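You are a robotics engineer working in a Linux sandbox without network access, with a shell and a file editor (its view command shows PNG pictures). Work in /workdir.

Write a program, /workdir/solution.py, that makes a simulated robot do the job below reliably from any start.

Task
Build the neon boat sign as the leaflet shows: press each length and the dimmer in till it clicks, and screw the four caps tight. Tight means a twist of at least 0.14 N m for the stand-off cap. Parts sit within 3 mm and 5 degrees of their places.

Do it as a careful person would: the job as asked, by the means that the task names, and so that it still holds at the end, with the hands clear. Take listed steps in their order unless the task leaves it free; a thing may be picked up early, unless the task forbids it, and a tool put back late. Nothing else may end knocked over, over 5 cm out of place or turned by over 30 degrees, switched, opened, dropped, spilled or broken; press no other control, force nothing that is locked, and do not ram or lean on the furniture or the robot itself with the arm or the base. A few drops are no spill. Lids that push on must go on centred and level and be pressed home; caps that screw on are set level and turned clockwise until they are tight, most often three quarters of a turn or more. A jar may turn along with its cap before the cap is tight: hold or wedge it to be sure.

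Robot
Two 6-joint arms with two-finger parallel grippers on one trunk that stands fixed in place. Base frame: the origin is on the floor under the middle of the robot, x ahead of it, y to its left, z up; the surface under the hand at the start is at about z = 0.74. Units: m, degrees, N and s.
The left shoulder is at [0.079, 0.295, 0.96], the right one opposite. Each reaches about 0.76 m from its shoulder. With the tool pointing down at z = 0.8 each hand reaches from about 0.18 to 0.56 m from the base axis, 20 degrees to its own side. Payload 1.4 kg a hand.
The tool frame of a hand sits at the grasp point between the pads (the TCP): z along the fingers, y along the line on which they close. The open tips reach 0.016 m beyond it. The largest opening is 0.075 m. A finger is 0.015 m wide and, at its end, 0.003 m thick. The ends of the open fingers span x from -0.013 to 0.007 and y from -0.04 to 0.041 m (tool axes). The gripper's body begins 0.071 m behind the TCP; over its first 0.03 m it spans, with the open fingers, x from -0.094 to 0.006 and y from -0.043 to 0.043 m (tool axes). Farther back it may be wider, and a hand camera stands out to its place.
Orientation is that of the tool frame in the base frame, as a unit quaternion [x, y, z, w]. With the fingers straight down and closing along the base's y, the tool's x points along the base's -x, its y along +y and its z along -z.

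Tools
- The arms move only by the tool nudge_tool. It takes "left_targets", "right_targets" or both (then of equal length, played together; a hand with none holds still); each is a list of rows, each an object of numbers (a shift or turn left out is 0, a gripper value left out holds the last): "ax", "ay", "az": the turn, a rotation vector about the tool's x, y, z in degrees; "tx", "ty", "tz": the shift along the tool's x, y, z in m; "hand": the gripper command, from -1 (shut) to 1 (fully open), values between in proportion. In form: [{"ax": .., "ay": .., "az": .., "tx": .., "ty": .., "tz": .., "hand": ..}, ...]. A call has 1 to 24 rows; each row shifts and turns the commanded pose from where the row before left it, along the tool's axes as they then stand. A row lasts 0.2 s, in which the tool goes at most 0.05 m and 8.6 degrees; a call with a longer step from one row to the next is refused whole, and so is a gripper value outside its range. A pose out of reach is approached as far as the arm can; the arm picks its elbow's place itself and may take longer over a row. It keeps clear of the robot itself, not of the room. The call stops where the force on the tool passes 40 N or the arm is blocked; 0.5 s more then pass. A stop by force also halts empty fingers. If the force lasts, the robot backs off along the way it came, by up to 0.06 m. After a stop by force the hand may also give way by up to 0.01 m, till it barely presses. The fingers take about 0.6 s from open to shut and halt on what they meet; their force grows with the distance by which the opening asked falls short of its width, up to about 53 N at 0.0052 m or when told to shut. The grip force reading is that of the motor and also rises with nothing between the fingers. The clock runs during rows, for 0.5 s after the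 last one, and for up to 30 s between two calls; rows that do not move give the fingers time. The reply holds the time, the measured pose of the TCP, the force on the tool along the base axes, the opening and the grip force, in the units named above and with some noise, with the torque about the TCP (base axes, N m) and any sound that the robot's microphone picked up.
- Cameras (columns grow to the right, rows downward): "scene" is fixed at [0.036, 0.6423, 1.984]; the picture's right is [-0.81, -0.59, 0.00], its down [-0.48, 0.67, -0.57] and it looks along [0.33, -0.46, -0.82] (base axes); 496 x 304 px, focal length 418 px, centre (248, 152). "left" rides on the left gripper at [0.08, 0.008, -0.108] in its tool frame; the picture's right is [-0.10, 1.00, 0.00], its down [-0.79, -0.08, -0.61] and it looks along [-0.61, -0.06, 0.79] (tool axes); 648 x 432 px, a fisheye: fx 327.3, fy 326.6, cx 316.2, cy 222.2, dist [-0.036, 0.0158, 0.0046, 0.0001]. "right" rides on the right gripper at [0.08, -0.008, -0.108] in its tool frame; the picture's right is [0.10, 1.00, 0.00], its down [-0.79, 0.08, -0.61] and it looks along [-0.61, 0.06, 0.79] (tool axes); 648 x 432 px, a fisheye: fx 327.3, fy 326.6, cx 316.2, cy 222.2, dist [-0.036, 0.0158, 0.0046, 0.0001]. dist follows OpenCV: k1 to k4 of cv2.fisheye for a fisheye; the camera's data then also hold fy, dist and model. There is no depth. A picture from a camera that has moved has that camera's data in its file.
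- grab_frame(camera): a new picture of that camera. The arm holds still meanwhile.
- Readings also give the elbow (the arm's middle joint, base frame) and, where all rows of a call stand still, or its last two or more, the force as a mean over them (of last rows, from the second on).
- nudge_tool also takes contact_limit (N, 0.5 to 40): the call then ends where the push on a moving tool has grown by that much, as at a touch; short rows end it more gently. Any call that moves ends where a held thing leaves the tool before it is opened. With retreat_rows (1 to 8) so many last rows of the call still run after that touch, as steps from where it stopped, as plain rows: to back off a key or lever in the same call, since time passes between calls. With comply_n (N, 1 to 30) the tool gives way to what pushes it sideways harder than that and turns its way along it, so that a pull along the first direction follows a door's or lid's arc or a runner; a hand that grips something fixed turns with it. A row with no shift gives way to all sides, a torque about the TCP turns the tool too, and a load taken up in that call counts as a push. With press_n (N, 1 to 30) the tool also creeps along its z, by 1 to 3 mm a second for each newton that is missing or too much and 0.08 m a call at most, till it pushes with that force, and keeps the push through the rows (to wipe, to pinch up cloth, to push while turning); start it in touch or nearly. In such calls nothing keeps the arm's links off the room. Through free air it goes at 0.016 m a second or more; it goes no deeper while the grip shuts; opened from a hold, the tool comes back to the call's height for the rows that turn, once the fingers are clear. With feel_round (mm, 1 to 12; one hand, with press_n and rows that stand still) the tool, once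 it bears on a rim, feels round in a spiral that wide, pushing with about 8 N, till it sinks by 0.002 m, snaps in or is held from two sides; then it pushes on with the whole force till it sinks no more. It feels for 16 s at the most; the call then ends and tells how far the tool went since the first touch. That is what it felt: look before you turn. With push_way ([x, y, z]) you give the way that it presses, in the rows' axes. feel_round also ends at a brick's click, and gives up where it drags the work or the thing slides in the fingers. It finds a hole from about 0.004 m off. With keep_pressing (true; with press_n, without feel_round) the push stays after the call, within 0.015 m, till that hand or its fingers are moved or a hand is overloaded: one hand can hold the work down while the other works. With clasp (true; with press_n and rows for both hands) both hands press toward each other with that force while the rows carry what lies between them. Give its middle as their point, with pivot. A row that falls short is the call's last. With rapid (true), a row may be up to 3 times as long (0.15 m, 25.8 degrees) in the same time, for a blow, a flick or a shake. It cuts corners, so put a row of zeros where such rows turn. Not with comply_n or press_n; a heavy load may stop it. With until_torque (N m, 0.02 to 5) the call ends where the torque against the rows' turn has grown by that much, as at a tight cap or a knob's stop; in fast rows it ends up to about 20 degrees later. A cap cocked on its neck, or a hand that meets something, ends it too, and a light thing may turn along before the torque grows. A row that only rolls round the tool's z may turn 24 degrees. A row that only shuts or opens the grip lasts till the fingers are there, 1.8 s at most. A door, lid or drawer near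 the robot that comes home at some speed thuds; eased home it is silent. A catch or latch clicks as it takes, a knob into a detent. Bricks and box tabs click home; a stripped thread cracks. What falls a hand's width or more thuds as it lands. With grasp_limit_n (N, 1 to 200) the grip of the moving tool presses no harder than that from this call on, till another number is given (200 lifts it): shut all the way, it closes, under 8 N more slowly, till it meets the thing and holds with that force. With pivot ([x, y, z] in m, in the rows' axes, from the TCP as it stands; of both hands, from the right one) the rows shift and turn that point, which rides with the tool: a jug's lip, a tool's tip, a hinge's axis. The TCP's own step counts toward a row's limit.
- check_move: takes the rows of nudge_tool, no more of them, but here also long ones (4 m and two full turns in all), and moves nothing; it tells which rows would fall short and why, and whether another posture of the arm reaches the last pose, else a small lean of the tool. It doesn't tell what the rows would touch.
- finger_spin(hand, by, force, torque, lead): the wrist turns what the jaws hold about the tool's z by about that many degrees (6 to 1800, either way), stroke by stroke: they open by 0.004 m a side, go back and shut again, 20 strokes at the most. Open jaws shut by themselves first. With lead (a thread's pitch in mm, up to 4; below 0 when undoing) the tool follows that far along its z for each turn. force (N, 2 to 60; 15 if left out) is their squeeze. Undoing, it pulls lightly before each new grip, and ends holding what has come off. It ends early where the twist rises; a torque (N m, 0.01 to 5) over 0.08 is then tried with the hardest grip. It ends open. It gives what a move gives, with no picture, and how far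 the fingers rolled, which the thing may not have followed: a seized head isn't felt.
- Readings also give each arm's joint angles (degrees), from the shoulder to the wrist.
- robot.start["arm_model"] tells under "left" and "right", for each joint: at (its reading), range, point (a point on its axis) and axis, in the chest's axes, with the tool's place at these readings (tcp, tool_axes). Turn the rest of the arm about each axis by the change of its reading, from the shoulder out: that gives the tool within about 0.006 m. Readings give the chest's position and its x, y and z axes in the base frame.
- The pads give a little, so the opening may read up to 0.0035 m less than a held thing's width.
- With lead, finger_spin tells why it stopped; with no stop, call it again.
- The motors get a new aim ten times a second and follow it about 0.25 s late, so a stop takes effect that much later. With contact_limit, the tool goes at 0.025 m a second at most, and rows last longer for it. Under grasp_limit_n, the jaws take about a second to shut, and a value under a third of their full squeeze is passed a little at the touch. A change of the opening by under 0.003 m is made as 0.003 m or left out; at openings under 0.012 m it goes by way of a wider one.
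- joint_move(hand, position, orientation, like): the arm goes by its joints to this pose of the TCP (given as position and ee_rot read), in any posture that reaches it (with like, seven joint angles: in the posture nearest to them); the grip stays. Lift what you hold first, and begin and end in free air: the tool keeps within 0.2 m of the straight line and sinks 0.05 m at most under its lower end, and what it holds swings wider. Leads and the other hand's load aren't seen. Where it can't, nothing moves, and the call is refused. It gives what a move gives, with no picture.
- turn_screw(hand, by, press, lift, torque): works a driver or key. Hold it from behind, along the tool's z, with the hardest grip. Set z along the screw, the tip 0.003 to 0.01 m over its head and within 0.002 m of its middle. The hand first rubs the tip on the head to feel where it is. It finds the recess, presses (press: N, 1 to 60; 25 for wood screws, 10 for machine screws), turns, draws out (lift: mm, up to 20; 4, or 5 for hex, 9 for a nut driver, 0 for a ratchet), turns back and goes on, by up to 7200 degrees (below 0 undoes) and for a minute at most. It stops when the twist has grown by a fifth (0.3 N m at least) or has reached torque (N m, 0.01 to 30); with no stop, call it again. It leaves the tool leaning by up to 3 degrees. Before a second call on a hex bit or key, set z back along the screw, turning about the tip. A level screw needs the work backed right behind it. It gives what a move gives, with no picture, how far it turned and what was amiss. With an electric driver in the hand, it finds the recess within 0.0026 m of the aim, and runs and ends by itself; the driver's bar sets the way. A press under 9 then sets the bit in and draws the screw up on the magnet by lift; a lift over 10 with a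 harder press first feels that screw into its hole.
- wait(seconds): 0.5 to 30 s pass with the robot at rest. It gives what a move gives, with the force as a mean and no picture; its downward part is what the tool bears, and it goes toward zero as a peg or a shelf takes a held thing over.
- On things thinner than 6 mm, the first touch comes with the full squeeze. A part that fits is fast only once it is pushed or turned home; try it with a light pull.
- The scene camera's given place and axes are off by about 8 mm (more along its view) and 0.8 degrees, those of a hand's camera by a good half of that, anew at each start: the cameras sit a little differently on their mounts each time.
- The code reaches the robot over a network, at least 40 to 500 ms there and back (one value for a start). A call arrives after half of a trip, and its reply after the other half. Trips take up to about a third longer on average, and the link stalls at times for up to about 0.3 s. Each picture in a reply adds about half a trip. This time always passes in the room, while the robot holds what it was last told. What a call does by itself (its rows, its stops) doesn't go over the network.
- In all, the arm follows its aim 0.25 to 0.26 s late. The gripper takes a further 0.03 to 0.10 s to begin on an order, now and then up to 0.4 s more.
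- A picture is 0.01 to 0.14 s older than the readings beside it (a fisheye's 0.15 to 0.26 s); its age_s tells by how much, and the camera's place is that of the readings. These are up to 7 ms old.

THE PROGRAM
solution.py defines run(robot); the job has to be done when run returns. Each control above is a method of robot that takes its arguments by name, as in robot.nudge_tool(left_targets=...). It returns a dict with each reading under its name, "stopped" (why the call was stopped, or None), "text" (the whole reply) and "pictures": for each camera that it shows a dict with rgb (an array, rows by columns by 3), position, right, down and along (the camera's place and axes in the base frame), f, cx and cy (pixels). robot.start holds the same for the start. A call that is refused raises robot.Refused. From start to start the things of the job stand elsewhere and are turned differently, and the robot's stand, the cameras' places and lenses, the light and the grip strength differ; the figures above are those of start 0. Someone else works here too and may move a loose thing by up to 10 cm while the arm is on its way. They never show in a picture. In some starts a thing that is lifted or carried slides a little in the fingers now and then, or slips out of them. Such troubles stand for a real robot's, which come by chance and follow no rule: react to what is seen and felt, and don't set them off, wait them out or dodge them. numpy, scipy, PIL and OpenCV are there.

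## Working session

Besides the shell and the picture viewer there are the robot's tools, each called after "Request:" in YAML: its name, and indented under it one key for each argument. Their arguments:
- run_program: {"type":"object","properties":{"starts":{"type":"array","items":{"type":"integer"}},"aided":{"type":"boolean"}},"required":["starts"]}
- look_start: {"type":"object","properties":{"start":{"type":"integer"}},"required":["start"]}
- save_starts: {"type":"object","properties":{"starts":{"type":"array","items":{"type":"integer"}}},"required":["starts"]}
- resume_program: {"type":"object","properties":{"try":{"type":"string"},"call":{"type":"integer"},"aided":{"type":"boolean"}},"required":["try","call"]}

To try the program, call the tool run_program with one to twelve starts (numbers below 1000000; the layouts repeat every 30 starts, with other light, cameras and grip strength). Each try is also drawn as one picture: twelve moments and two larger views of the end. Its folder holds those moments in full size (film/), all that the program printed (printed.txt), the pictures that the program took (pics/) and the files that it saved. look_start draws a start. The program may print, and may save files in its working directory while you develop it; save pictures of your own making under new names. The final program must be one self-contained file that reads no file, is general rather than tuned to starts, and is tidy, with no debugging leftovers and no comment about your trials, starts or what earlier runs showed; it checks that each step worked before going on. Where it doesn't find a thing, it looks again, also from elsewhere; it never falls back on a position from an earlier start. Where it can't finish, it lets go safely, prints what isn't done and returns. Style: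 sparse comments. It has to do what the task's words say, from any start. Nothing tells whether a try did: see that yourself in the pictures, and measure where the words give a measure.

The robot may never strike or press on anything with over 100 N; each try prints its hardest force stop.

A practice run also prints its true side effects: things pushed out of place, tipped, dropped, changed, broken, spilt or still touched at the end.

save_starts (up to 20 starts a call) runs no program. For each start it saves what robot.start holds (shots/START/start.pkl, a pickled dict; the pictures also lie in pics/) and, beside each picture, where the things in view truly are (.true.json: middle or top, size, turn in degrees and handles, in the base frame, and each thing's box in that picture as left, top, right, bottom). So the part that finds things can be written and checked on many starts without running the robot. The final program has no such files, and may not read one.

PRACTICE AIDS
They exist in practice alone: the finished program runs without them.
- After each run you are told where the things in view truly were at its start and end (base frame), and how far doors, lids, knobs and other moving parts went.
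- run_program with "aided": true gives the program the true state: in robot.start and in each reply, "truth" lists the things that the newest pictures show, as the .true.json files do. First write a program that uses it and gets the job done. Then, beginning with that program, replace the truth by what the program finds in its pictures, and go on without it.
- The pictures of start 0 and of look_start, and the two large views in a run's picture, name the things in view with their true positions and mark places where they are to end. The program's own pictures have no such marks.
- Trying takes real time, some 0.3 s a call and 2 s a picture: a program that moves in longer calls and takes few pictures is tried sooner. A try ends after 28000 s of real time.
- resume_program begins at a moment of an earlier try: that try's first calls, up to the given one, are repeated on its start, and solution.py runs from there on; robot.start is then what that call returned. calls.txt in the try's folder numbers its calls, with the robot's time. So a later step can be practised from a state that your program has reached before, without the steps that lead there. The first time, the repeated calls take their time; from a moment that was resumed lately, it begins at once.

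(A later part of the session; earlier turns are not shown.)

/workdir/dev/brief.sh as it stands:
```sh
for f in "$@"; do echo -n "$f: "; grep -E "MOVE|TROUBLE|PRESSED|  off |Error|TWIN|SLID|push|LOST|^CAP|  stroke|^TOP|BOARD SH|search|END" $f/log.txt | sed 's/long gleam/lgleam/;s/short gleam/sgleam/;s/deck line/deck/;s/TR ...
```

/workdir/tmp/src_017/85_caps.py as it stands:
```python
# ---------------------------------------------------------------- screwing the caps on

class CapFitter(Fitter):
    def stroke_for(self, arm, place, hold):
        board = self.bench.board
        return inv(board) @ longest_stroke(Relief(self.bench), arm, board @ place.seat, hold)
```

Request:
run_program:
  starts: [60,61,62,63,64,65,66,67,68,69,70,71]
  aided: true

```text
start 60: the program ran to its end; ended at 176 s after 97 calls; force stops 0; side effects: none; picture: runs/033_start60/film.png
truly, at the start (base frame, m): sign backboard middle [0.495, -0.05, 0.758], turned -90.0 degrees; neon wave middle [0.399, -0.376, 0.748], turned -92.0 degrees; neon wave middle [0.662, -0.372, 0.748], turned 89.0 degrees; neon hull middle [0.308, 0.091, 0.748], turned -84.0 degrees; neon deck line middle [0.458, 0.213, 0.746], turned -102.0 degrees; neon mast middle [0.41, 0.268, 0.748], turned 5.0 degrees; neon pennant middle [0.743, 0.376, 0.746], turned 158.0 degrees; neon mainsail middle [0.554, 0.204, 0.748], turned -88.0 degrees; neon jib middle [0.534, 0.327, 0.748], turned -88.0 degrees; neon sun middle [0.605, -0.577, 0.748], turned 45.0 degrees; neon horizon middle [0.397, -0.584, 0.746], turned 77.0 degrees; long neon gleam middle [0.649, 0.191, 0.746], turned 115.0 degrees; short neon gleam middle [0.553, 0.428, 0.746], turned 7.0 degrees; neon gull middle [0.455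, -0.283, 0.748], turned -98.0 degrees; neon gull middle [0.517, -0.362, 0.748], turned 102.0 degrees; dimmer middle [0.337, 0.258, 0.75], turned 63.0 degrees
truly, at the end (base frame, m): sign backboard middle [0.495, -0.05, 0.758], turned -90.0 degrees; neon wave middle [0.399, -0.376, 0.748], turned -92.0 degrees; neon wave middle [0.662, -0.372, 0.748], turned 89.0 degrees; neon hull middle [0.308, 0.091, 0.748], turned -84.0 degrees; neon deck line middle [0.458, 0.213, 0.746], turned -102.0 degrees; neon mast middle [0.41, 0.268, 0.748], turned 5.0 degrees; neon pennant middle [0.743, 0.376, 0.746], turned 158.0 degrees; neon mainsail middle [0.554, 0.204, 0.748], turned -88.0 degrees; neon jib middle [0.534, 0.327, 0.748], turned -88.0 degrees; neon sun middle [0.605, -0.577, 0.748], turned 45.0 degrees; neon horizon middle [0.397, -0.584, 0.746], turned 77.0 degrees; long neon gleam middle [0.649, 0.191, 0.746], turned 115.0 degrees; short neon gleam middle [0.553, 0.428, 0.746], turned 7.0 degrees; neon gull middle [0.455, -0.283, 0.748], turned -98.0 degrees; neon gull middle [0.517, -0.362, 0.748], turned 102.0 degrees; dimmer middle [0.337, 0.258, 0.75], turned 63.0 degrees

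start 61: the program ran to its end; ended at 291 s after 154 calls; force stops 0; side effects: ns cap2 is still touched; picture: runs/033_start61/film.png
truly, at the start (base frame, m): sign backboard middle [0.394, -0.17, 0.758], turned -174.0 degrees; neon wave middle [0.321, -0.596, 0.748], turned -126.0 degrees; neon wave middle [0.275, -0.461, 0.748], turned -33.0 degrees; neon hull middle [0.205, 0.146, 0.748], turned 87.0 degrees; neon deck line middle [0.542, 0.329, 0.746], turned 39.0 degrees; neon mast middle [0.267, 0.07, 0.746], turned 177.0 degrees; neon pennant middle [0.216, 0.325, 0.746], turned 75.0 degrees; neon mainsail middle [0.438, 0.08, 0.748], turned -20.0 degrees; neon jib middle [0.336, 0.048, 0.748], turned -177.0 degrees; neon sun middle [0.588, -0.513, 0.748], turned 171.0 degrees; neon horizon middle [0.461, -0.373, 0.746], turned 6.0 degrees; long neon gleam middle [0.521, 0.226, 0.746], turned 28.0 degrees; short neon gleam middle [0.287, 0.259, 0.746], turned 71.0 degrees; neon gull middle [0.47, -0.526, 0.748], turned 179.0 degrees; neon gull middle [0.483, -0.664, 0.748], turned 107.0 degrees; dimmer middle [0.524, 0.055, 0.75], turned -4.0 degrees
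truly, at the end (base frame, m): sign backboard middle [0.394, -0.17, 0.758], turned -175.0 degrees; neon wave middle [0.321, -0.596, 0.748], turned -126.0 degrees; neon wave middle [0.275, -0.461, 0.748], turned -33.0 degrees; neon hull middle [0.205, 0.146, 0.748], turned 87.0 degrees; neon deck line middle [0.542, 0.329, 0.746], turned 39.0 degrees; neon mast middle [0.267, 0.07, 0.746], turned 177.0 degrees; neon pennant middle [0.216, 0.325, 0.746], turned 75.0 degrees; neon mainsail middle [0.438, 0.08, 0.748], turned -20.0 degrees; neon jib middle [0.336, 0.048, 0.748], turned -177.0 degrees; neon sun middle [0.588, -0.513, 0.748], turned 171.0 degrees; neon horizon middle [0.461, -0.373, 0.746], turned 6.0 degrees; long neon gleam middle [0.521, 0.226, 0.746], turned 28.0 degrees; short neon gleam middle [0.287, 0.259, 0.746], turned 71.0 degrees; neon gull middle [0.47, -0.526, 0.748], turned 179.0 degrees; neon gull middle [0.483, -0.664, 0.748], turned 107.0 degrees; dimmer middle [0.524, 0.055, 0.75], turned -4.0 degrees

start 62: the program ran to its end; ended at 355 s after 222 calls; force stops 0; side effects: none; picture: runs/033_start62/film.png
truly, at the start (base frame, m): sign backboard middle [0.394, -0.061, 0.758], turned -97.0 degrees; neon wave middle [0.265, -0.332, 0.748], turned -85.0 degrees; neon wave middle [0.303, -0.433, 0.748], turned -6.0 degrees; neon hull middle [0.223, 0.265, 0.748], turned -121.0 degrees; neon deck line middle [0.619, 0.309, 0.746], turned 92.0 degrees; neon mast middle [0.319, 0.245, 0.748], turned 5.0 degrees; neon pennant middle [0.345, 0.435, 0.746], turned 99.0 degrees; neon mainsail middle [0.416, 0.206, 0.748], turned -82.0 degrees; neon jib middle [0.427, 0.309, 0.748], turned -97.0 degrees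; neon sun middle [0.506, -0.613, 0.748], turned -46.0 degrees; neon horizon middle [0.384, -0.354, 0.746], turned 26.0 degrees; long neon gleam middle [0.513, 0.312, 0.746], turned -78.0 degrees; short neon gleam middle [0.501, 0.416, 0.746], turned 54.0 degrees; neon gull middle [0.385, -0.543, 0.748], turned 1.0 degrees; neon gull middle [0.306, -0.55, 0.748], turned -57.0 degrees; dimmer middle [0.27, 0.451, 0.75], turned -162.0 degrees
truly, at the end (base frame, m): sign backboard middle [0.394, -0.061, 0.758], turned -97.0 degrees; neon wave middle [0.265, -0.332, 0.748], turned -85.0 degrees; neon wave middle [0.303, -0.433, 0.748], turned -6.0 degrees; neon hull middle [0.223, 0.265, 0.748], turned -121.0 degrees; neon deck line middle [0.619, 0.309, 0.746], turned 92.0 degrees; neon mast middle [0.319, 0.245, 0.748], turned 5.0 degrees; neon pennant middle [0.345, 0.435, 0.746], turned 99.0 degrees; neon mainsail middle [0.416, 0.206, 0.748], turned -82.0 degrees; neon jib middle [0.427, 0.309, 0.748], turned -97.0 degrees; neon sun middle [0.506, -0.613, 0.748], turned -46.0 degrees; neon horizon middle [0.384, -0.354, 0.746], turned 26.0 degrees; long neon gleam middle [0.513, 0.312, 0.746], turned -78.0 degrees; short neon gleam middle [0.501, 0.416, 0.746], turned 54.0 degrees; neon gull middle [0.385, -0.543, 0.748], turned 1.0 degrees; neon gull middle [0.306, -0.55, 0.748], turned -57.0 degrees; dimmer middle [0.27, 0.451, 0.75], turned -162.0 degrees

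start 63: the program ran to its end; ended at 249 s after 171 calls; force stops 0; side effects: ns cap1 is still touched; picture: runs/033_start63/film.png
truly, at the start (base frame, m): sign backboard middle [0.412, -0.203, 0.758], turned -92.0 degrees; neon wave middle [0.219, -0.389, 0.748], turned 97.0 degrees; neon wave middle [0.311, -0.489, 0.748], turned -106.0 degrees; neon hull middle [0.251, 0.13, 0.748], turned -86.0 degrees; neon deck line middle [0.553, 0.2, 0.746], turned 25.0 degrees; neon mast middle [0.311, 0.115, 0.748], turned -4.0 degrees; neon pennant middle [0.307, 0.285, 0.746], turned 29.0 degrees; neon mainsail middle [0.41, 0.055, 0.748], turned -87.0 degrees; neon jib middle [0.608, 0.074, 0.748], turned 1.0 degrees; neon sun middle [0.401, -0.475, 0.748], turned -66.0 degrees; neon horizon middle [0.322, -0.646, 0.746], turned -22.0 degrees; long neon gleam middle [0.515, 0.295, 0.746], turned -53.0 degrees; short neon gleam middle [0.423, 0.251, 0.746], turned 123.0 degrees; neon gull middle [0.216, -0.572, 0.748], turned -145.0 degrees; neon gull middle [0.429, -0.604, 0.748], turned 108.0 degrees; dimmer middle [0.36, 0.264, 0.75], turned -176.0 degrees
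truly, at the end (base frame, m): sign backboard middle [0.412, -0.203, 0.758], turned -92.0 degrees; neon wave middle [0.219, -0.389, 0.748], turned 97.0 degrees; neon wave middle [0.311, -0.489, 0.748], turned -106.0 degrees; neon hull middle [0.251, 0.13, 0.748], turned -86.0 degrees; neon deck line middle [0.553, 0.2, 0.746], turned 25.0 degrees; neon mast middle [0.311, 0.115, 0.748], turned -4.0 degrees; neon pennant middle [0.307, 0.285, 0.746], turned 29.0 degrees; neon mainsail middle [0.41, 0.055, 0.748], turned -87.0 degrees; neon jib middle [0.608, 0.074, 0.748], turned 1.0 degrees; neon sun middle [0.401, -0.475, 0.748], turned -66.0 degrees; long neon gleam middle [0.515, 0.295, 0.746], turned -53.0 degrees; short neon gleam middle [0.423, 0.251, 0.746], turned 123.0 degrees; neon gull middle [0.429, -0.604, 0.748], turned 108.0 degrees; dimmer middle [0.36, 0.264, 0.75], turned -176.0 degrees; stand-off cap middle [0.558, -0.481, 0.746], turned -132.0 degrees; stand-off cap middle [0.522, -0.367, 0.778], turned -58.0 degrees

start 64: the program ran to its end; ended at 282 s after 180 calls; force stops 0; side effects: ns cap0 is still touched; picture: runs/033_start64/film.png
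truly, at the start (base frame, m): sign backboard middle [0.499, -0.045, 0.758], turned -92.0 degrees; neon wave middle [0.326, -0.533, 0.748], turned 94.0 degrees; neon wave middle [0.358, -0.364, 0.748], turned -55.0 degrees; neon hull middle [0.343, 0.287, 0.748], turned -83.0 degrees; neon deck line middle [0.508, 0.257, 0.746], turned 81.0 degrees; neon mast middle [0.404, 0.236, 0.748], turned 2.0 degrees; neon pennant middle [0.402, 0.423, 0.746], turned 83.0 degrees; neon mainsail middle [0.607, 0.462, 0.748], turned -36.0 degrees; neon jib middle [0.642, 0.233, 0.748], turned -10.0 degrees; neon sun middle [0.722, -0.384, 0.748], turned -69.0 degrees; neon horizon middle [0.542, -0.493, 0.746], turned 179.0 degrees; long neon gleam middle [0.511, 0.422, 0.746], turned 106.0 degrees; short neon gleam middle [0.325, 0.464, 0.746], turned 143.0 degrees; neon gull middle [0.311, -0.177, 0.748], turned -66.0 degrees; neon gull middle [0.423, -0.571, 0.748], turned -137.0 degrees; dimmer middle [0.449, 0.483, 0.75], turned -49.0 degrees
truly, at the end (base frame, m): sign backboard middle [0.499, -0.045, 0.758], turned -92.0 degrees; neon wave middle [0.326, -0.533, 0.748], turned 94.0 degrees; neon wave middle [0.364, -0.27, 0.748], turned -59.0 degrees; neon hull middle [0.343, 0.287, 0.748], turned -83.0 degrees; neon deck line middle [0.508, 0.257, 0.746], turned 81.0 degrees; neon mast middle [0.404, 0.236, 0.748], turned 2.0 degrees; neon pennant middle [0.402, 0.423, 0.746], turned 83.0 degrees; neon mainsail middle [0.607, 0.462, 0.748], turned -36.0 degrees; neon jib middle [0.642, 0.233, 0.748], turned -10.0 degrees; neon sun middle [0.722, -0.384, 0.748], turned -69.0 degrees; neon horizon middle [0.542, -0.493, 0.746], turned 179.0 degrees; long neon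 gleam middle [0.511, 0.422, 0.746], turned 106.0 degrees; short neon gleam middle [0.325, 0.464, 0.746], turned 143.0 degrees; neon gull middle [0.311, -0.177, 0.748], turned -66.0 degrees; neon gull middle [0.423, -0.571, 0.748], turned -137.0 degrees; dimmer middle [0.449, 0.483, 0.75], turned -49.0 degrees

start 65: the program ran to its end; ended at 294 s after 157 calls; force stops 0; side effects: ns cap2 is still touched; picture: runs/033_start65/film.png
truly, at the start (base frame, m): sign backboard middle [0.375, -0.069, 0.758], turned -175.0 degrees; neon wave middle [0.23, -0.336, 0.748], turned 57.0 degrees; neon wave middle [0.316, -0.33, 0.748], turned -90.0 degrees; neon hull middle [0.247, 0.272, 0.748], turned -81.0 degrees; neon deck line middle [0.418, 0.232, 0.746], turned 3.0 degrees; neon mast middle [0.313, 0.282, 0.748], turned -3.0 degrees; neon pennant middle [0.379, 0.489, 0.746], turned -41.0 degrees; neon mainsail middle [0.532, 0.165, 0.748], turned -180.0 degrees; neon jib middle [0.638, 0.361, 0.748], turned -17.0 degrees; neon sun middle [0.457, -0.506, 0.748], turned -96.0 degrees; neon horizon middle [0.395, -0.393, 0.746], turned -52.0 degrees; long neon gleam middle [0.229, 0.448, 0.746], turned 109.0 degrees; short neon gleam middle [0.449, 0.493, 0.746], turned 139.0 degrees; neon gull middle [0.259, -0.526, 0.748], turned 59.0 degrees; neon gull middle [0.563, -0.492, 0.748], turned 65.0 degrees; dimmer middle [0.407, 0.413, 0.75], turned -35.0 degrees
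truly, at the end (base frame, m): sign backboard middle [0.375, -0.069, 0.758], turned -175.0 degrees; neon wave middle [0.23, -0.336, 0.748], turned 57.0 degrees; neon wave middle [0.316, -0.33, 0.748], turned -90.0 degrees; neon hull middle [0.247, 0.272, 0.748], turned -81.0 degrees; neon deck line middle [0.418, 0.232, 0.746], turned 3.0 degrees; neon mast middle [0.313, 0.282, 0.748], turned -3.0 degrees; neon pennant middle [0.379, 0.489, 0.746], turned -41.0 degrees; neon mainsail middle [0.532, 0.165, 0.748], turned -180.0 degrees; neon jib middle [0.638, 0.361, 0.748], turned -17.0 degrees; neon sun middle [0.457, -0.506, 0.748], turned -96.0 degrees; neon horizon middle [0.395, -0.399, 0.746], turned -53.0 degrees; long neon gleam middle [0.229, 0.448, 0.746], turned 109.0 degrees; short neon gleam middle [0.449, 0.493, 0.746], turned 139.0 degrees; neon gull middle [0.259, -0.526, 0.748], turned 59.0 degrees; neon gull middle [0.563, -0.492, 0.748], turned 65.0 degrees; dimmer middle [0.407, 0.413, 0.75], turned -35.0 degrees

start 66: the program ran to its end; ended at 274 s after 163 calls; force stops 0; side effects: ns cap1 is still touched; picture: runs/033_start66/film.png
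truly, at the start (base frame, m): sign backboard middle [0.455, 0.002, 0.758], turned -90.0 degrees; neon wave middle [0.439, -0.438, 0.748], turned -171.0 degrees; neon wave middle [0.344, -0.292, 0.748], turned -93.0 degrees; neon hull middle [0.31, 0.298, 0.748], turned -91.0 degrees; neon deck line middle [0.266, 0.004, 0.746], turned -118.0 degrees; neon mast middle [0.516, 0.264, 0.746], turned -119.0 degrees; neon pennant middle [0.361, 0.487, 0.746], turned 113.0 degrees; neon mainsail middle [0.669, 0.306, 0.748], turned -133.0 degrees; neon jib middle [0.509, 0.396, 0.748], turned 87.0 degrees; neon sun middle [0.626, -0.342, 0.748], turned -86.0 degrees; neon horizon middle [0.426, -0.34, 0.746], turned -49.0 degrees; long neon gleam middle [0.412, 0.464, 0.746], turned -90.0 degrees; short neon gleam middle [0.613, 0.55, 0.746], turned 170.0 degrees; neon gull middle [0.526, -0.359, 0.748], turned -166.0 degrees; neon gull middle [0.289, -0.521, 0.748], turned -55.0 degrees; dimmer middle [0.384, 0.343, 0.75], turned 118.0 degrees
truly, at the end (base frame, m): sign backboard middle [0.455, 0.002, 0.758], turned -90.0 degrees; neon wave middle [0.439, -0.438, 0.748], turned -171.0 degrees; neon wave middle [0.344, -0.292, 0.748], turned -93.0 degrees; neon hull middle [0.31, 0.298, 0.748], turned -91.0 degrees; neon deck line middle [0.266, 0.004, 0.746], turned -118.0 degrees; neon mast middle [0.516, 0.264, 0.746], turned -119.0 degrees; neon pennant middle [0.361, 0.487, 0.746], turned 113.0 degrees; neon mainsail middle [0.669, 0.306, 0.748], turned -133.0 degrees; neon jib middle [0.509, 0.396, 0.748], turned 87.0 degrees; neon sun middle [0.626, -0.342, 0.748], turned -86.0 degrees; neon horizon middle [0.426, -0.34, 0.746], turned -49.0 degrees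; long neon gleam middle [0.412, 0.464, 0.746], turned -90.0 degrees; short neon gleam middle [0.613, 0.55, 0.746], turned 170.0 degrees; neon gull middle [0.526, -0.359, 0.748], turned -166.0 degrees; dimmer middle [0.384, 0.343, 0.75], turned 118.0 degrees; stand-off cap middle [0.474, -0.238, 0.746], turned -109.0 degrees

start 67: the program ran to its end; ended at 313 s after 181 calls; force stops 0; side effects: ns cap3 is still touched; picture: runs/033_start67/film.png
truly, at the start (base frame, m): sign backboard middle [0.499, -0.05, 0.758], turned -90.0 degrees; neon wave middle [0.362, -0.345, 0.748], turned -83.0 degrees; neon wave middle [0.597, -0.412, 0.748], turned -172.0 degrees; neon hull middle [0.36, 0.275, 0.748], turned 71.0 degrees; neon deck line middle [0.324, -0.057, 0.746], turned 81.0 degrees; neon mast middle [0.54, 0.443, 0.746], turned 79.0 degrees; neon pennant middle [0.389, 0.49, 0.746], turned 61.0 degrees; neon mainsail middle [0.531, 0.209, 0.748], turned -85.0 degrees; neon jib middle [0.544, 0.327, 0.748], turned -6.0 degrees; neon sun middle [0.464, -0.382, 0.748], turned -117.0 degrees; neon horizon middle [0.342, -0.555, 0.746], turned -128.0 degrees; long neon gleam middle [0.653, 0.174, 0.746], turned -157.0 degrees; short neon gleam middle [0.373, 0.414, 0.746], turned 63.0 degrees; neon gull middle [0.371, -0.455, 0.748], turned 24.0 degrees; neon gull middle [0.515, -0.485, 0.748], turned -25.0 degrees; dimmer middle [0.674, 0.374, 0.75], turned 94.0 degrees
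truly, at the end (base frame, m): sign backboard middle [0.499, -0.05, 0.758], turned -90.0 degrees; neon wave middle [0.362, -0.345, 0.748], turned -83.0 degrees; neon wave middle [0.597, -0.412, 0.748], turned -172.0 degrees; neon hull middle [0.36, 0.275, 0.748], turned 71.0 degrees; neon deck line middle [0.324, -0.057, 0.746], turned 81.0 degrees; neon mast middle [0.54, 0.443, 0.746], turned 79.0 degrees; neon pennant middle [0.389, 0.49, 0.746], turned 61.0 degrees; neon mainsail middle [0.531, 0.209, 0.748], turned -85.0 degrees; neon jib middle [0.544, 0.327, 0.748], turned -6.0 degrees; neon sun middle [0.464, -0.382, 0.748], turned -117.0 degrees; neon horizon middle [0.327, -0.623, 0.746], turned -129.0 degrees; long neon gleam middle [0.653, 0.174, 0.746], turned -157.0 degrees; short neon gleam middle [0.373, 0.414, 0.746], turned 63.0 degrees; neon gull middle [0.371, -0.455, 0.748], turned 24.0 degrees; neon gull middle [0.515, -0.485, 0.748], turned -25.0 degrees; dimmer middle [0.674, 0.374, 0.75], turned 94.0 degrees

start 68: the program ran to its end; ended at 380 s after 203 calls; force stops 0; side effects: none; picture: runs/033_start68/film.png
truly, at the start (base frame, m): sign backboard middle [0.395, -0.1, 0.758], turned -90.0 degrees; neon wave middle [0.318, -0.559, 0.748], turned -25.0 degrees; neon wave middle [0.257, -0.355, 0.748], turned -121.0 degrees; neon hull middle [0.239, 0.232, 0.748], turned -76.0 degrees; neon deck line middle [0.561, 0.128, 0.746], turned -150.0 degrees; neon mast middle [0.223, -0.053, 0.746], turned 7.0 degrees; neon pennant middle [0.244, 0.467, 0.746], turned -1.0 degrees; neon mainsail middle [0.409, 0.141, 0.748], turned -96.0 degrees; neon jib middle [0.597, 0.311, 0.748], turned -115.0 degrees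; neon sun middle [0.408, -0.35, 0.748], turned 92.0 degrees; neon horizon middle [0.571, -0.422, 0.746], turned 166.0 degrees; long neon gleam middle [0.469, 0.3, 0.746], turned -25.0 degrees; short neon gleam middle [0.305, 0.138, 0.746], turned 80.0 degrees; neon gull middle [0.453, -0.517, 0.748], turned 179.0 degrees; neon gull middle [0.692, -0.49, 0.748], turned -101.0 degrees; dimmer middle [0.391, 0.351, 0.75], turned 30.0 degrees
truly, at the end (base frame, m): sign backboard middle [0.395, -0.1, 0.758], turned -90.0 degrees; neon wave middle [0.318, -0.559, 0.748], turned -25.0 degrees; neon wave middle [0.257, -0.355, 0.748], turned -121.0 degrees; neon hull middle [0.239, 0.232, 0.748], turned -76.0 degrees; neon deck line middle [0.561, 0.128, 0.746], turned -150.0 degrees; neon mast middle [0.223, -0.053, 0.746], turned 7.0 degrees; neon pennant middle [0.244, 0.467, 0.746], turned -1.0 degrees; neon mainsail middle [0.409, 0.141, 0.748], turned -96.0 degrees; neon jib middle [0.597, 0.311, 0.748], turned -115.0 degrees; neon sun middle [0.408, -0.353, 0.748], turned 92.0 degrees; neon horizon middle [0.571, -0.422, 0.746], turned 166.0 degrees; long neon gleam middle [0.469, 0.3, 0.746], turned -25.0 degrees; short neon gleam middle [0.305, 0.138, 0.746], turned 80.0 degrees; neon gull middle [0.453, -0.517, 0.748], turned 179.0 degrees; neon gull middle [0.692, -0.49, 0.748], turned -101.0 degrees; dimmer middle [0.391, 0.351, 0.75], turned 30.0 degrees

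start 69: the program ran to its end; ended at 279 s after 161 calls; force stops 0; side effects: ns cap3 is still touched; picture: runs/033_start69/film.png
truly, at the start (base frame, m): sign backboard middle [0.395, -0.05, 0.758], turned -90.0 degrees; neon wave middle [0.244, -0.313, 0.748], turned 79.0 degrees; neon wave middle [0.396, -0.334, 0.748], turned -77.0 degrees; neon hull middle [0.278, 0.235, 0.748], turned 123.0 degrees; neon deck line middle [0.565, 0.054, 0.746], turned -94.0 degrees; neon mast middle [0.275, 0.501, 0.746], turned -99.0 degrees; neon pennant middle [0.226, 0.071, 0.746], turned -126.0 degrees; neon mainsail middle [0.467, 0.265, 0.748], turned 99.0 degrees; neon jib middle [0.47, 0.494, 0.748], turned 2.0 degrees; neon sun middle [0.469, -0.34, 0.748], turned -100.0 degrees; neon horizon middle [0.554, -0.385, 0.746], turned -90.0 degrees; long neon gleam middle [0.403, 0.37, 0.746], turned 162.0 degrees; short neon gleam middle [0.303, 0.425, 0.746], turned -124.0 degrees; neon gull middle [0.213, -0.473, 0.748], turned 80.0 degrees; neon gull middle [0.3, -0.461, 0.748], turned -95.0 degrees; dimmer middle [0.603, 0.382, 0.75], turned -62.0 degrees
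truly, at the end (base frame, m): sign backboard middle [0.395, -0.05, 0.758], turned -90.0 degrees; neon wave middle [0.244, -0.313, 0.748], turned 79.0 degrees; neon wave middle [0.396, -0.334, 0.748], turned -77.0 degrees; neon hull middle [0.278, 0.235, 0.748], turned 123.0 degrees; neon deck line middle [0.565, 0.054, 0.746], turned -94.0 degrees; neon mast middle [0.275, 0.501, 0.746], turned -99.0 degrees; neon pennant middle [0.226, 0.071, 0.746], turned -126.0 degrees; neon mainsail middle [0.467, 0.265, 0.748], turned 99.0 degrees; neon jib middle [0.47, 0.494, 0.748], turned 2.0 degrees; neon sun middle [0.469, -0.34, 0.748], turned -100.0 degrees; neon horizon middle [0.554, -0.385, 0.746], turned -90.0 degrees; long neon gleam middle [0.403, 0.37, 0.746], turned 162.0 degrees; short neon gleam middle [0.303, 0.425, 0.746], turned -124.0 degrees; neon gull middle [0.213, -0.473, 0.748], turned 80.0 degrees; neon gull middle [0.3, -0.461, 0.748], turned -95.0 degrees; dimmer middle [0.603, 0.382, 0.75], turned -62.0 degrees

start 70: the program ran to its end; ended at 244 s after 155 calls; force stops 0; side effects: ns cap1 is still touched; picture: runs/033_start70/film.png
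truly, at the start (base frame, m): sign backboard middle [0.487, -0.135, 0.758], turned -89.0 degrees; neon wave middle [0.285, -0.404, 0.748], turned -86.0 degrees; neon wave middle [0.684, -0.569, 0.748], turned 27.0 degrees; neon hull middle [0.294, 0.05, 0.748], turned -86.0 degrees; neon deck line middle [0.477, 0.347, 0.746], turned -34.0 degrees; neon mast middle [0.388, 0.132, 0.748], turned -3.0 degrees; neon pennant middle [0.284, 0.347, 0.746], turned 118.0 degrees; neon mainsail middle [0.699, 0.147, 0.748], turned -143.0 degrees; neon jib middle [0.504, 0.168, 0.748], turned -70.0 degrees; neon sun middle [0.388, -0.612, 0.748], turned -120.0 degrees; neon horizon middle [0.495, -0.418, 0.746], turned 72.0 degrees; long neon gleam middle [0.721, 0.263, 0.746], turned -25.0 degrees; short neon gleam middle [0.387, 0.253, 0.746], turned -83.0 degrees; neon gull middle [0.568, -0.59, 0.748], turned -150.0 degrees; neon gull middle [0.42, -0.47, 0.748], turned 68.0 degrees; dimmer middle [0.356, 0.392, 0.75], turned 75.0 degrees
truly, at the end (base frame, m): sign backboard middle [0.487, -0.135, 0.758], turned -89.0 degrees; neon wave middle [0.285, -0.404, 0.748], turned -86.0 degrees; neon wave middle [0.684, -0.569, 0.748], turned 27.0 degrees; neon hull middle [0.294, 0.05, 0.748], turned -86.0 degrees; neon deck line middle [0.477, 0.347, 0.746], turned -34.0 degrees; neon mast middle [0.388, 0.132, 0.748], turned -3.0 degrees; neon pennant middle [0.284, 0.347, 0.746], turned 118.0 degrees; neon mainsail middle [0.699, 0.147, 0.748], turned -143.0 degrees; neon jib middle [0.504, 0.168, 0.748], turned -70.0 degrees; neon sun middle [0.388, -0.612, 0.748], turned -120.0 degrees; neon horizon middle [0.495, -0.418, 0.746], turned 72.0 degrees; long neon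 gleam middle [0.721, 0.263, 0.746], turned -25.0 degrees; short neon gleam middle [0.387, 0.253, 0.746], turned -83.0 degrees; neon gull middle [0.568, -0.59, 0.748], turned -150.0 degrees; neon gull middle [0.42, -0.47, 0.748], turned 68.0 degrees; dimmer middle [0.356, 0.392, 0.75], turned 75.0 degrees

start 71: the program ran to its end; ended at 285 s after 166 calls; force stops 0; side effects: ns cap3 is still touched; picture: runs/033_start71/film.png
truly, at the start (base frame, m): sign backboard middle [0.532, 0.013, 0.758], turned -93.0 degrees; neon wave middle [0.337, -0.063, 0.748], turned 98.0 degrees; neon wave middle [0.414, -0.366, 0.748], turned -168.0 degrees; neon hull middle [0.344, 0.318, 0.748], turned -72.0 degrees; neon deck line middle [0.595, 0.47, 0.746], turned -99.0 degrees; neon mast middle [0.391, 0.546, 0.746], turned 47.0 degrees; neon pennant middle [0.509, 0.419, 0.746], turned -112.0 degrees; neon mainsail middle [0.689, 0.314, 0.748], turned -60.0 degrees; neon jib middle [0.538, 0.315, 0.748], turned 92.0 degrees; neon sun middle [0.641, -0.235, 0.748], turned -173.0 degrees; neon horizon middle [0.361, -0.261, 0.746], turned -156.0 degrees; long neon gleam middle [0.338, 0.095, 0.746], turned -84.0 degrees; short neon gleam middle [0.449, 0.444, 0.746], turned -31.0 degrees; neon gull middle [0.55, -0.456, 0.748], turned 79.0 degrees; neon gull middle [0.6, -0.38, 0.748], turned -117.0 degrees; dimmer middle [0.433, 0.31, 0.75], turned -174.0 degrees
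truly, at the end (base frame, m): sign backboard middle [0.532, 0.013, 0.758], turned -93.0 degrees; neon wave middle [0.337, -0.063, 0.748], turned 98.0 degrees; neon wave middle [0.414, -0.366, 0.748], turned -168.0 degrees; neon hull middle [0.344, 0.318, 0.748], turned -72.0 degrees; neon deck line middle [0.595, 0.47, 0.746], turned -99.0 degrees; neon mast middle [0.391, 0.546, 0.746], turned 47.0 degrees; neon pennant middle [0.509, 0.419, 0.746], turned -112.0 degrees; neon mainsail middle [0.689, 0.314, 0.748], turned -60.0 degrees; neon jib middle [0.538, 0.315, 0.748], turned 92.0 degrees; neon sun middle [0.641, -0.235, 0.748], turned -173.0 degrees; neon horizon middle [0.361, -0.261, 0.746], turned -156.0 degrees; long neon gleam middle [0.338, 0.095, 0.746], turned -84.0 degrees; short neon gleam middle [0.449, 0.444, 0.746], turned -31.0 degrees; neon gull middle [0.55, -0.456, 0.748], turned 79.0 degrees; neon gull middle [0.6, -0.38, 0.748], turned -117.0 degrees; dimmer middle [0.433, 0.31, 0.75], turned -174.0 degrees
```

```bash
cd /workdir; for s in 60 61 62 63 64 65 66 67 68 69 70 71; do echo "== $s $(head -1 runs/033_start$s/log.txt)"; grep -E "^(MOVE|TROUBLE|LOST|Trace|END|CAP )|along|SLID|TIPPED" runs/033_start$s/log.txt | sed 's/  */ /g' | awk '/^MOVE/{printf "[%s %s %s] ",$2,$6,$5; next} /TIPPED/{printf "%s ",($2=="standing")?"rim":"flat"; next} /along/{printf "(%s,%s,%s)",$2,$4,$6; next} {printf "{%s} ",substr($0,1,60)}'; echo; done; cat runs/033_start*/log.txt | grep "  hole" | awk '{print $2}' | sort -n | awk '{b=int($1*10)/10; c[b]++} END{for(k in c) print k,c[k]}' | sort -n | tr '\n' ';'
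```

```text
== 60 mode 1
[cap flip 6.2] flat rim {END 176.0} 
== 61 mode 0
[cap flip 2.5] flat rim { SLID [ 4.04 -0.27 1.05 0.21 -4.81 -1.46]} flat [cap seat 0.6] {TROUBLE the cap rests on another side than expected } [cap flip 2.6] flat rim flat [cap seat 0.7] (0.5,3.8,8.6)(-0.2,-0.4,2.3){CAP right [0.16 0.12] stroke 135.0 tilt 15 open 0.046 t 279.} {END 291.0} 
== 62 mode 0
[cap flip 2.5] flat {TROUBLE the fingers do not get round the cap} [cap flip 2.5] flat {TROUBLE the fingers do not get round the cap} [cap flip 2.5] {TROUBLE stopped in row 6 (right hand): the held thing left t} [cap flip 2.5] flat {TROUBLE the fingers do not get round the cap } [cap flip 2.5] flat {TROUBLE the fingers do not get round the cap } [cap flip 2.6] flat {TROUBLE the fingers do not get round the cap } [cap flip 3.0] flat {TROUBLE the fingers do not get round the cap } [cap flip 3.0] flat {TROUBLE the fingers do not get round the cap } {END 354.8} 
== 63 mode 0
[cap flip 3.4] flat {TROUBLE the fingers do not get round the cap} [cap flip 2.5] flat {TROUBLE the fingers do not get round the cap} [cap flip 2.5] flat {TROUBLE the fingers do not get round the cap} [cap flip 2.5] {TROUBLE the cap rests on another side than expected } [cap seat 0.2] (0.8,3.5,8.3)(-2.3,-0.3,7.3)(-2.3,-0.4,6.9)(-2.5,-0.5,7.2)(1.2,0.4,7.2)(-0.5,-0.2,2.2){CAP right [0.16 0.12] stroke 142.5 tilt 12 open 0.046 t 241.} {END 249.2} 
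== 64 mode 0
[cap flip 2.7] flat rim flat [cap seat 0.5] {TROUBLE the cap rests on another side than expected } [cap flip 2.6] flat rim flat [cap seat 0.7] (-0.8,4.3,5.8)(-0.7,-0.2,2.2){CAP right [0.16 0.12] stroke 142.5 tilt 41 open 0.046 t 270.} {END 282.3} 
== 65 mode 0
[cap flip 2.5] flat {TROUBLE the fingers do not get round the cap} [cap flip 2.5] flat {TROUBLE the fingers do not get round the cap} [cap flip 2.5] flat {TROUBLE the fingers do not get round the cap} [cap flip 2.5] {TROUBLE the cap rests on another side than expected } [cap seat 0.7] (3.1,5.2,9.4)(-2.5,-1.0,7.2)(-1.7,0.5,7.0)(-0.6,-0.6,2.7){CAP right [0.16 0.12] stroke 112.5 tilt 30 open 0.046 t 283.} {END 293.5} 
== 66 mode 0
[cap flip 3.7] flat rim flat [cap seat 0.5] {TROUBLE the cap rests on another side than expected } [cap flip 2.6] flat rim { SLID [ 1.58 -1.58 1.79 0.99 -2.12 3.73]} flat [cap seat 0.6] (0.2,4.0,6.4)(-0.7,-0.4,2.3){CAP right [0.16 0.12] stroke 142.5 tilt 24 open 0.046 t 260.} {END 273.8} 
== 67 mode 0
[cap flip 2.8] flat rim flat [cap seat 0.7] {TROUBLE the cap rests on another side than expected } [cap flip 2.6] flat { SLID [ 8.46 0.67 -2.32 0.54 1.12 0. ]} rim {TROUBLE the fingers have missed the standing cap } [standing 2.9 cost] {TROUBLE the standing cap does not lie where it was seen } [cap seat 0.7] (-0.7,3.8,6.9)(-1.3,-0.2,4.7)(0.3,-0.3,9.1)(-2.8,-0.3,7.2)(2.9,-0.0,6.6)(-1.0,-0.3,2.5){CAP right [0.16 0.12] stroke 127.5 tilt 41 open 0.046 t 301.} {END 312.3} 
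== 68 mode 0
[cap flip 2.6] flat rim flat [cap seat 0.1] {TROUBLE the cap rests on another side than expected } [cap flip 2.6] flat {TROUBLE the fingers do not get round the cap } [cap flip 2.6] flat {TROUBLE the fingers do not get round the cap } [cap flip 3.0] flat rim flat [cap seat 0.5] (2.6,5.8,8.1)(-0.4,-0.3,2.4){END 379.6} 
== 69 mode 0
[cap flip 2.5] flat rim flat [cap seat 0.0] {TROUBLE the cap rests on another side than expected } [cap flip 2.6] flat rim flat [cap seat 0.2] (1.1,4.0,6.9)(-0.5,-0.1,2.2){CAP right [0.16 0.12] stroke 142.5 tilt 12 open 0.046 t 266.} {END 279.1} 
== 70 mode 0
[cap flip 2.5] flat rim flat [cap seat 0.5] {TROUBLE the cap rests on another side than expected } [cap flip 2.6] flat rim flat [cap seat 0.7] (-0.1,3.5,6.6)(-0.7,0.1,2.1){CAP right [0.16 0.12] stroke 135.0 tilt 33 open 0.046 t 232.} {END 243.9} 
== 71 mode 0
[cap flip 2.5] flat rim flat [cap seat 1.3] {TROUBLE the cap rests on another side than expected } [cap flip 2.6] flat rim flat [cap seat 1.5] (2.0,3.7,7.8){ SLID [ 0.35 -1.16 0.89 1.19 1.87 0.01]} (-1.2,-0.0,2.1){CAP right [0.16 0.12] stroke 97.5 tilt 41 open 0.046 t 274.0} {END 285.1} 
0.1 1;0.2 11;0.3 12;0.8 2;0.9 83;1 168;1.1 5;1.2 7;1.3 4;
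```

```bash
cd /workdir; ls; wc -l src/*; cat src/85_caps.py
```

```text
__pycache__
dev
pics
runs
shots
solution.py
src
start0
tmp
   177 src/10_geom.py
   175 src/20_shapes.py
   473 src/30_vision.py
   303 src/40_arm.py
   195 src/50_bench.py
   361 src/60_plan.py
   165 src/70_hands.py
   441 src/80_work.py
   161 src/85_caps.py
   170 src/90_job.py
  2621 total
# ---------------------------------------------------------------- screwing the caps tight

CAP_OPENING = 0.034
CAP_LIFT = 0.02  # takes the fingers over the cap and its neighbours
CAP_GRIP = 34  # so light that the fingers slip before a thread suffers
TIGHT = 0.17  # N m
STROKE_STEP = 7.5
CAUGHT_TURN, LEAST_TURN, USUAL_TURN, MOST_TURN = 400, 900, 1040, 1700  # degrees; the last three are what it takes to get a cap tight
CAP_NUDGES = np.array([(0, 4), (-0.5, 0), (-0.5, 0), (-1.7, 0), (0.7, 0), (-0.5, 1), (-0.5, -1), (-2.9, 0), (1.9, 0),
                       (-1.7, -1.2), (0.7, 1.2), (-1.7, 1.2), (0.7, -1.2)]) * MM  # along and across the line of sight
ABOUT_CAP = np.diag(1 / np.r_[0.003, 0.003, 0.0025, np.radians([2, 2, 6])])
SWING = np.linspace(48, -38, 9)  # pitches through which the hand swings back around a cap
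SWINGS = pose(turn(1, -SWING) @ DOWN, 0.012 * UP) @ pose(None, (-0.0005, 0, -0.008))


def heading_and_pitch(tool):
    return np.degrees(np.arctan2((-tool[0, 1], -tool[2, 0]), (tool[1, 1], -tool[2, 2])))


def longest_stroke(relief, arm, seat, hold):
    """A cap's poses along the longest clockwise turn that the hand can give it from this grip."""
    caps = seat @ pose(turn(2, -np.arange(0, 720, STROKE_STEP)))
    free = rate(relief, arm, caps @ hold, CAP_OPENING) < 3
    run = max(np.split(np.arange(len(free)), np.flatnonzero(~free)), key=len)[1:]
    return caps[run[max(len(run) - 20, 0) // 2:][:20]]


class CapFitter(Fitter):
    def room_to_swing(self, arm, cap):
        spots, crowded = self.bench.free_spots(cap)
        spots = (spots[:, None] @ pose(turn(2, np.arange(0, 360, 30)))).reshape(-1, 4, 4)
        tools = spots[:, None] @ SWINGS[::2]
        cost = strain(arm, tools).max(1) + np.repeat(crowded, 12) + 2 * norm(spots[:, :3, 3] - arm.tool[:3, 3])
        cost += self.random.random(len(cost)) / 2
        best = np.argsort(cost)[:min(np.isfinite(cost).sum(), 600)]
        best = best[Relief(self.bench).clearance(arm, shifted(tools[best], MM * UP), CAP_OPENING + 0.006).min(1) > 0]
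        if not len(best):
            raise Trouble('there is no room to turn the cap over')
        log('  swing at',spots[best[0],:2,3],'%.0f'%yaw_of(spots[best[0]]),'cost %.1f'%cost[best[0]]) #dbg
        return spots[best[0]]

    def tip_down(self, arm, spot, pitch, resting):
        """Sets the held cap down with the hand at this pitch, and opens the fingers around it."""
        heading, held_at = heading_and_pitch(self.grasp)
        self.lower(arm, spot @ pose(turn(2, -heading)), pitch - held_at)
        middle = apply(arm.tool @ inv(self.grasp), self.held.shape.points).mean(0)
        self.note_set_down(resting, flat_pose(*middle, heading_and_pitch(arm.tool)[0]))
        arm.grip(CAP_OPENING)

    def turn_over(self, arm):
        """Lays the held cap on its other face, a quarter turn at a time; between them the open fingers keep it from rolling away."""
        thing, cap = self.held, self.held.shape.upright
        spot, held_at = self.room_to_swing(arm, cap), heading_and_pitch(self.grasp)[1]
        steps = [(held_at, cap.upturned)] * int(held_at > SWING[-1] + 10) + [(SWING[0], cap.on_rim)]
        for pitch, resting in steps if thing.shape is cap.upturned else ():
            self.tip_down(arm, spot, pitch, resting)
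            arm.glide(arm.joints(shifted(thing.pose @ SWINGS[SWING < pitch], 0.004 * UP)))
            arm.look() #dbg
            self.lift(arm, thing, SWINGS[-1] @ self.close_on(arm, resting, thing.pose, SWINGS[-1], 0.008))
        self.tip_down(arm, spot, SWING[0] if heading_and_pitch(self.grasp)[1] < SWING.mean() else SWING[-1], cap)
        self.back_out(arm)

    def set_on_stud(self, arm, place):
        """Feels for the stud's tip with the held cap, then lowers it at one spot after another till it drops over the stud."""
        board, seat, _ = self.bring(arm, place)
        for number, (along, across) in enumerate(CAP_NUDGES):
            ray = line_of_sight(arm, board)
            aimed = shifted(seat, along * ray * (1, 1, 0) + across * np.cross(UP, ray))
            board = self.line_up(arm, place, board, aimed)
            arm.sink_to(board @ seat @ self.grasp, 0.001)
            board, (off, *_) = self.gauge(arm, place, board, seat)
            log('  along %.1f across %.1f z %.1f slope %.2f'%(off[:2]@ray[:2]*1000,off@np.cross(UP,ray)*1000,off[2]*1000,ray[2])) #dbg
            if number and off[2] < STUD.height - 0.0027 and norm(off[:2]) < 0.006:
                return self.leave(arm, place, board)
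            farther = np.clip((STUD.height - off[2]) / ray[2], -0.006, 0.006)  # it rests on the stud's tip, which tells its distance
            self.grasp = self.first_grasp = inv(shifted(arm.tool @ inv(self.grasp), farther * board[:3, :3] @ ray)) @ arm.tool
            arm.sink_to(self.hover(arm, board @ aimed), 0)
        raise Trouble('the cap does not go onto its stud')

    def choose_stroke(self, place):
        """An arm, and its poses on the board for a long stroke; a different one at each try."""
        relief, board, options = Relief(self.bench), self.bench.board, []
        for arm, (pitch, hold) in itertools.product(self.arms.values(), zip(PITCHES, grasps_for(place.shape).tools[::2])):
            tools = longest_stroke(relief, arm, board @ place.seat, hold) @ hold
            if len(tools) > 3:
                options.append((40 / (len(tools) - 1) + (pitch / 45) ** 2 + strain(arm, tools).max() / 2, arm, inv(board) @ tools))
        if not options:
            raise Trouble('a cap is out of reach')
        _, arm, tools = sorted(options, key=lambda option: option[0])[(place.tries - 1) % min(len(options), 3)]
        return arm, tools

    def sight_cap(self, arm, place, board):
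        """Finds the board, and sees that the cap sits on its stud."""
        picture = arm.look()
        board = self.sight(arm, board, picture)
        seat = board @ place.seat
        fit = fit_shape([picture], place.shape, seat, (0.0002, 0.0002, 0.004, 1, 1, 1), (8, 5, 3, 3))
        perched = fit.pose[2, 3] - seat[2, 3] > 0.0035 and place.tries == 1
        if place.turned < CAUGHT_TURN and (fit.share < 0.3 or perched):
            raise Trouble('the cap does not sit on its stud')
        return board

    def grip_cap(self, arm, place, tool):
        """Comes down around a cap that sits on its stud, and grips it."""
        for _ in range(3):
            arm.settle(arm.near(tool, CAP_LIFT * UP), ABOUT_CAP, 0.7, 3)
            above=arm.miss(arm.near(tool, CAP_LIFT * UP)) #dbg
            arm.ease(tool)
            miss=arm.miss(tool) #dbg
            if arm.miss(tool)[2] > -0.008:
                arm.settle(tool, ABOUT_CAP, 1, 2)
            log('  cap miss',above[:3]*1000,miss[:3]*1000,arm.miss(tool)[:3]*1000) #dbg
            if norm(arm.miss(tool)[:3]) < 0.007:
                break
        else:
            raise Trouble('the fingers do not get round the cap')
        arm.grip(0, grasp_limit_n=CAP_GRIP)
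        if abs(arm.width - place.shape.width) > 0.003:
            raise Trouble('the fingers have missed the cap')

    def stroke(self, arm, axis, degrees):
        """Turns the gripped cap clockwise; gives how far it went, and whether the twist stopped it."""
        start, resisted = arm.tool, False
        spins = pose(turn(2, -np.arange(0, degrees + 1, STROKE_STEP)[1:]), -0.003 * UP)
        path = arm.joints(axis @ spins @ inv(axis) @ start)
        try:
            arm.glide(path[np.cumprod(~np.isnan(path[:, 0]), dtype=bool)], until_torque=TIGHT)
        except Trouble as stop:
            resisted = 'torque' in str(stop)
            if not resisted:
                raise
        return -yaw_of(arm.tool @ inv(start)), resisted

    def screw_tight(self, place):
        """Turns a cap stroke by stroke, till it resists the twist again and again."""
        arm, tools = self.choose_stroke(place)
        opening = min(self.widest_opening(arm, self.bench.board @ tool, CAP_OPENING) for tool in tools[::2])
        log('CAP',arm.hand,place.seat[:2,3],'stroke',(len(tools)-1)*STROKE_STEP,'tilt %.0f'%angle_between(tools[0,:3,2],-UP),'open',opening,'t',self.robot.time,'call',self.robot.count) #dbg
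        board, stops = self.come_over(arm, tools[0], arm.near(self.bench.board @ tools[0], CAP_LIFT * UP), opening), 0
        while True:
            board = self.sight_cap(arm, place, board)
            hh=cap_height(self,board,place) #dbg
            self.grip_cap(arm, place, board @ tools[0])
            turned, resisted = self.stroke(arm, board @ place.seat, (len(tools) - 1) * STROKE_STEP)
            log('  stroke',round(turned),resisted,'sum %.0f'%place.turned,hh,'w %.1f'%(arm.width*1000),'M',arm.reply[arm.hand+'_moment'],'board',board[:2,3]*1000,'%.1f'%yaw_of(board),'t',self.robot.time) #dbg
            place.turned += turned
            arm.grip(opening)
            stops = resisted * (1 + stops * (turned < 35))
            if stops >= (2 if place.turned > USUAL_TURN else 4) or place.turned > MOST_TURN:
                break
            done = tools[:max(round(turned / STROKE_STEP), 1)]
            back = np.r_[[shifted(arm.tool, CAP_LIFT * part * UP) for part in (0.5, 1)], shifted(board @ done[:0:-2], CAP_LIFT * UP)]
            back = arm.joints(np.r_[back, [arm.near(board @ tools[0], CAP_LIFT * UP)]])
            arm.glide(back[~np.isnan(back[:, 0])])
        probe(self,arm,board,place,tools,opening) #dbg
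        self.back_out(arm)
        self.calibration.move_board(board)
        if not resisted or place.turned < LEAST_TURN * (place.tries < 3):
            place.turned = min(place.turned, LEAST_TURN)
            raise Trouble('the cap does not screw tight')
        place.state = 'seated'
```

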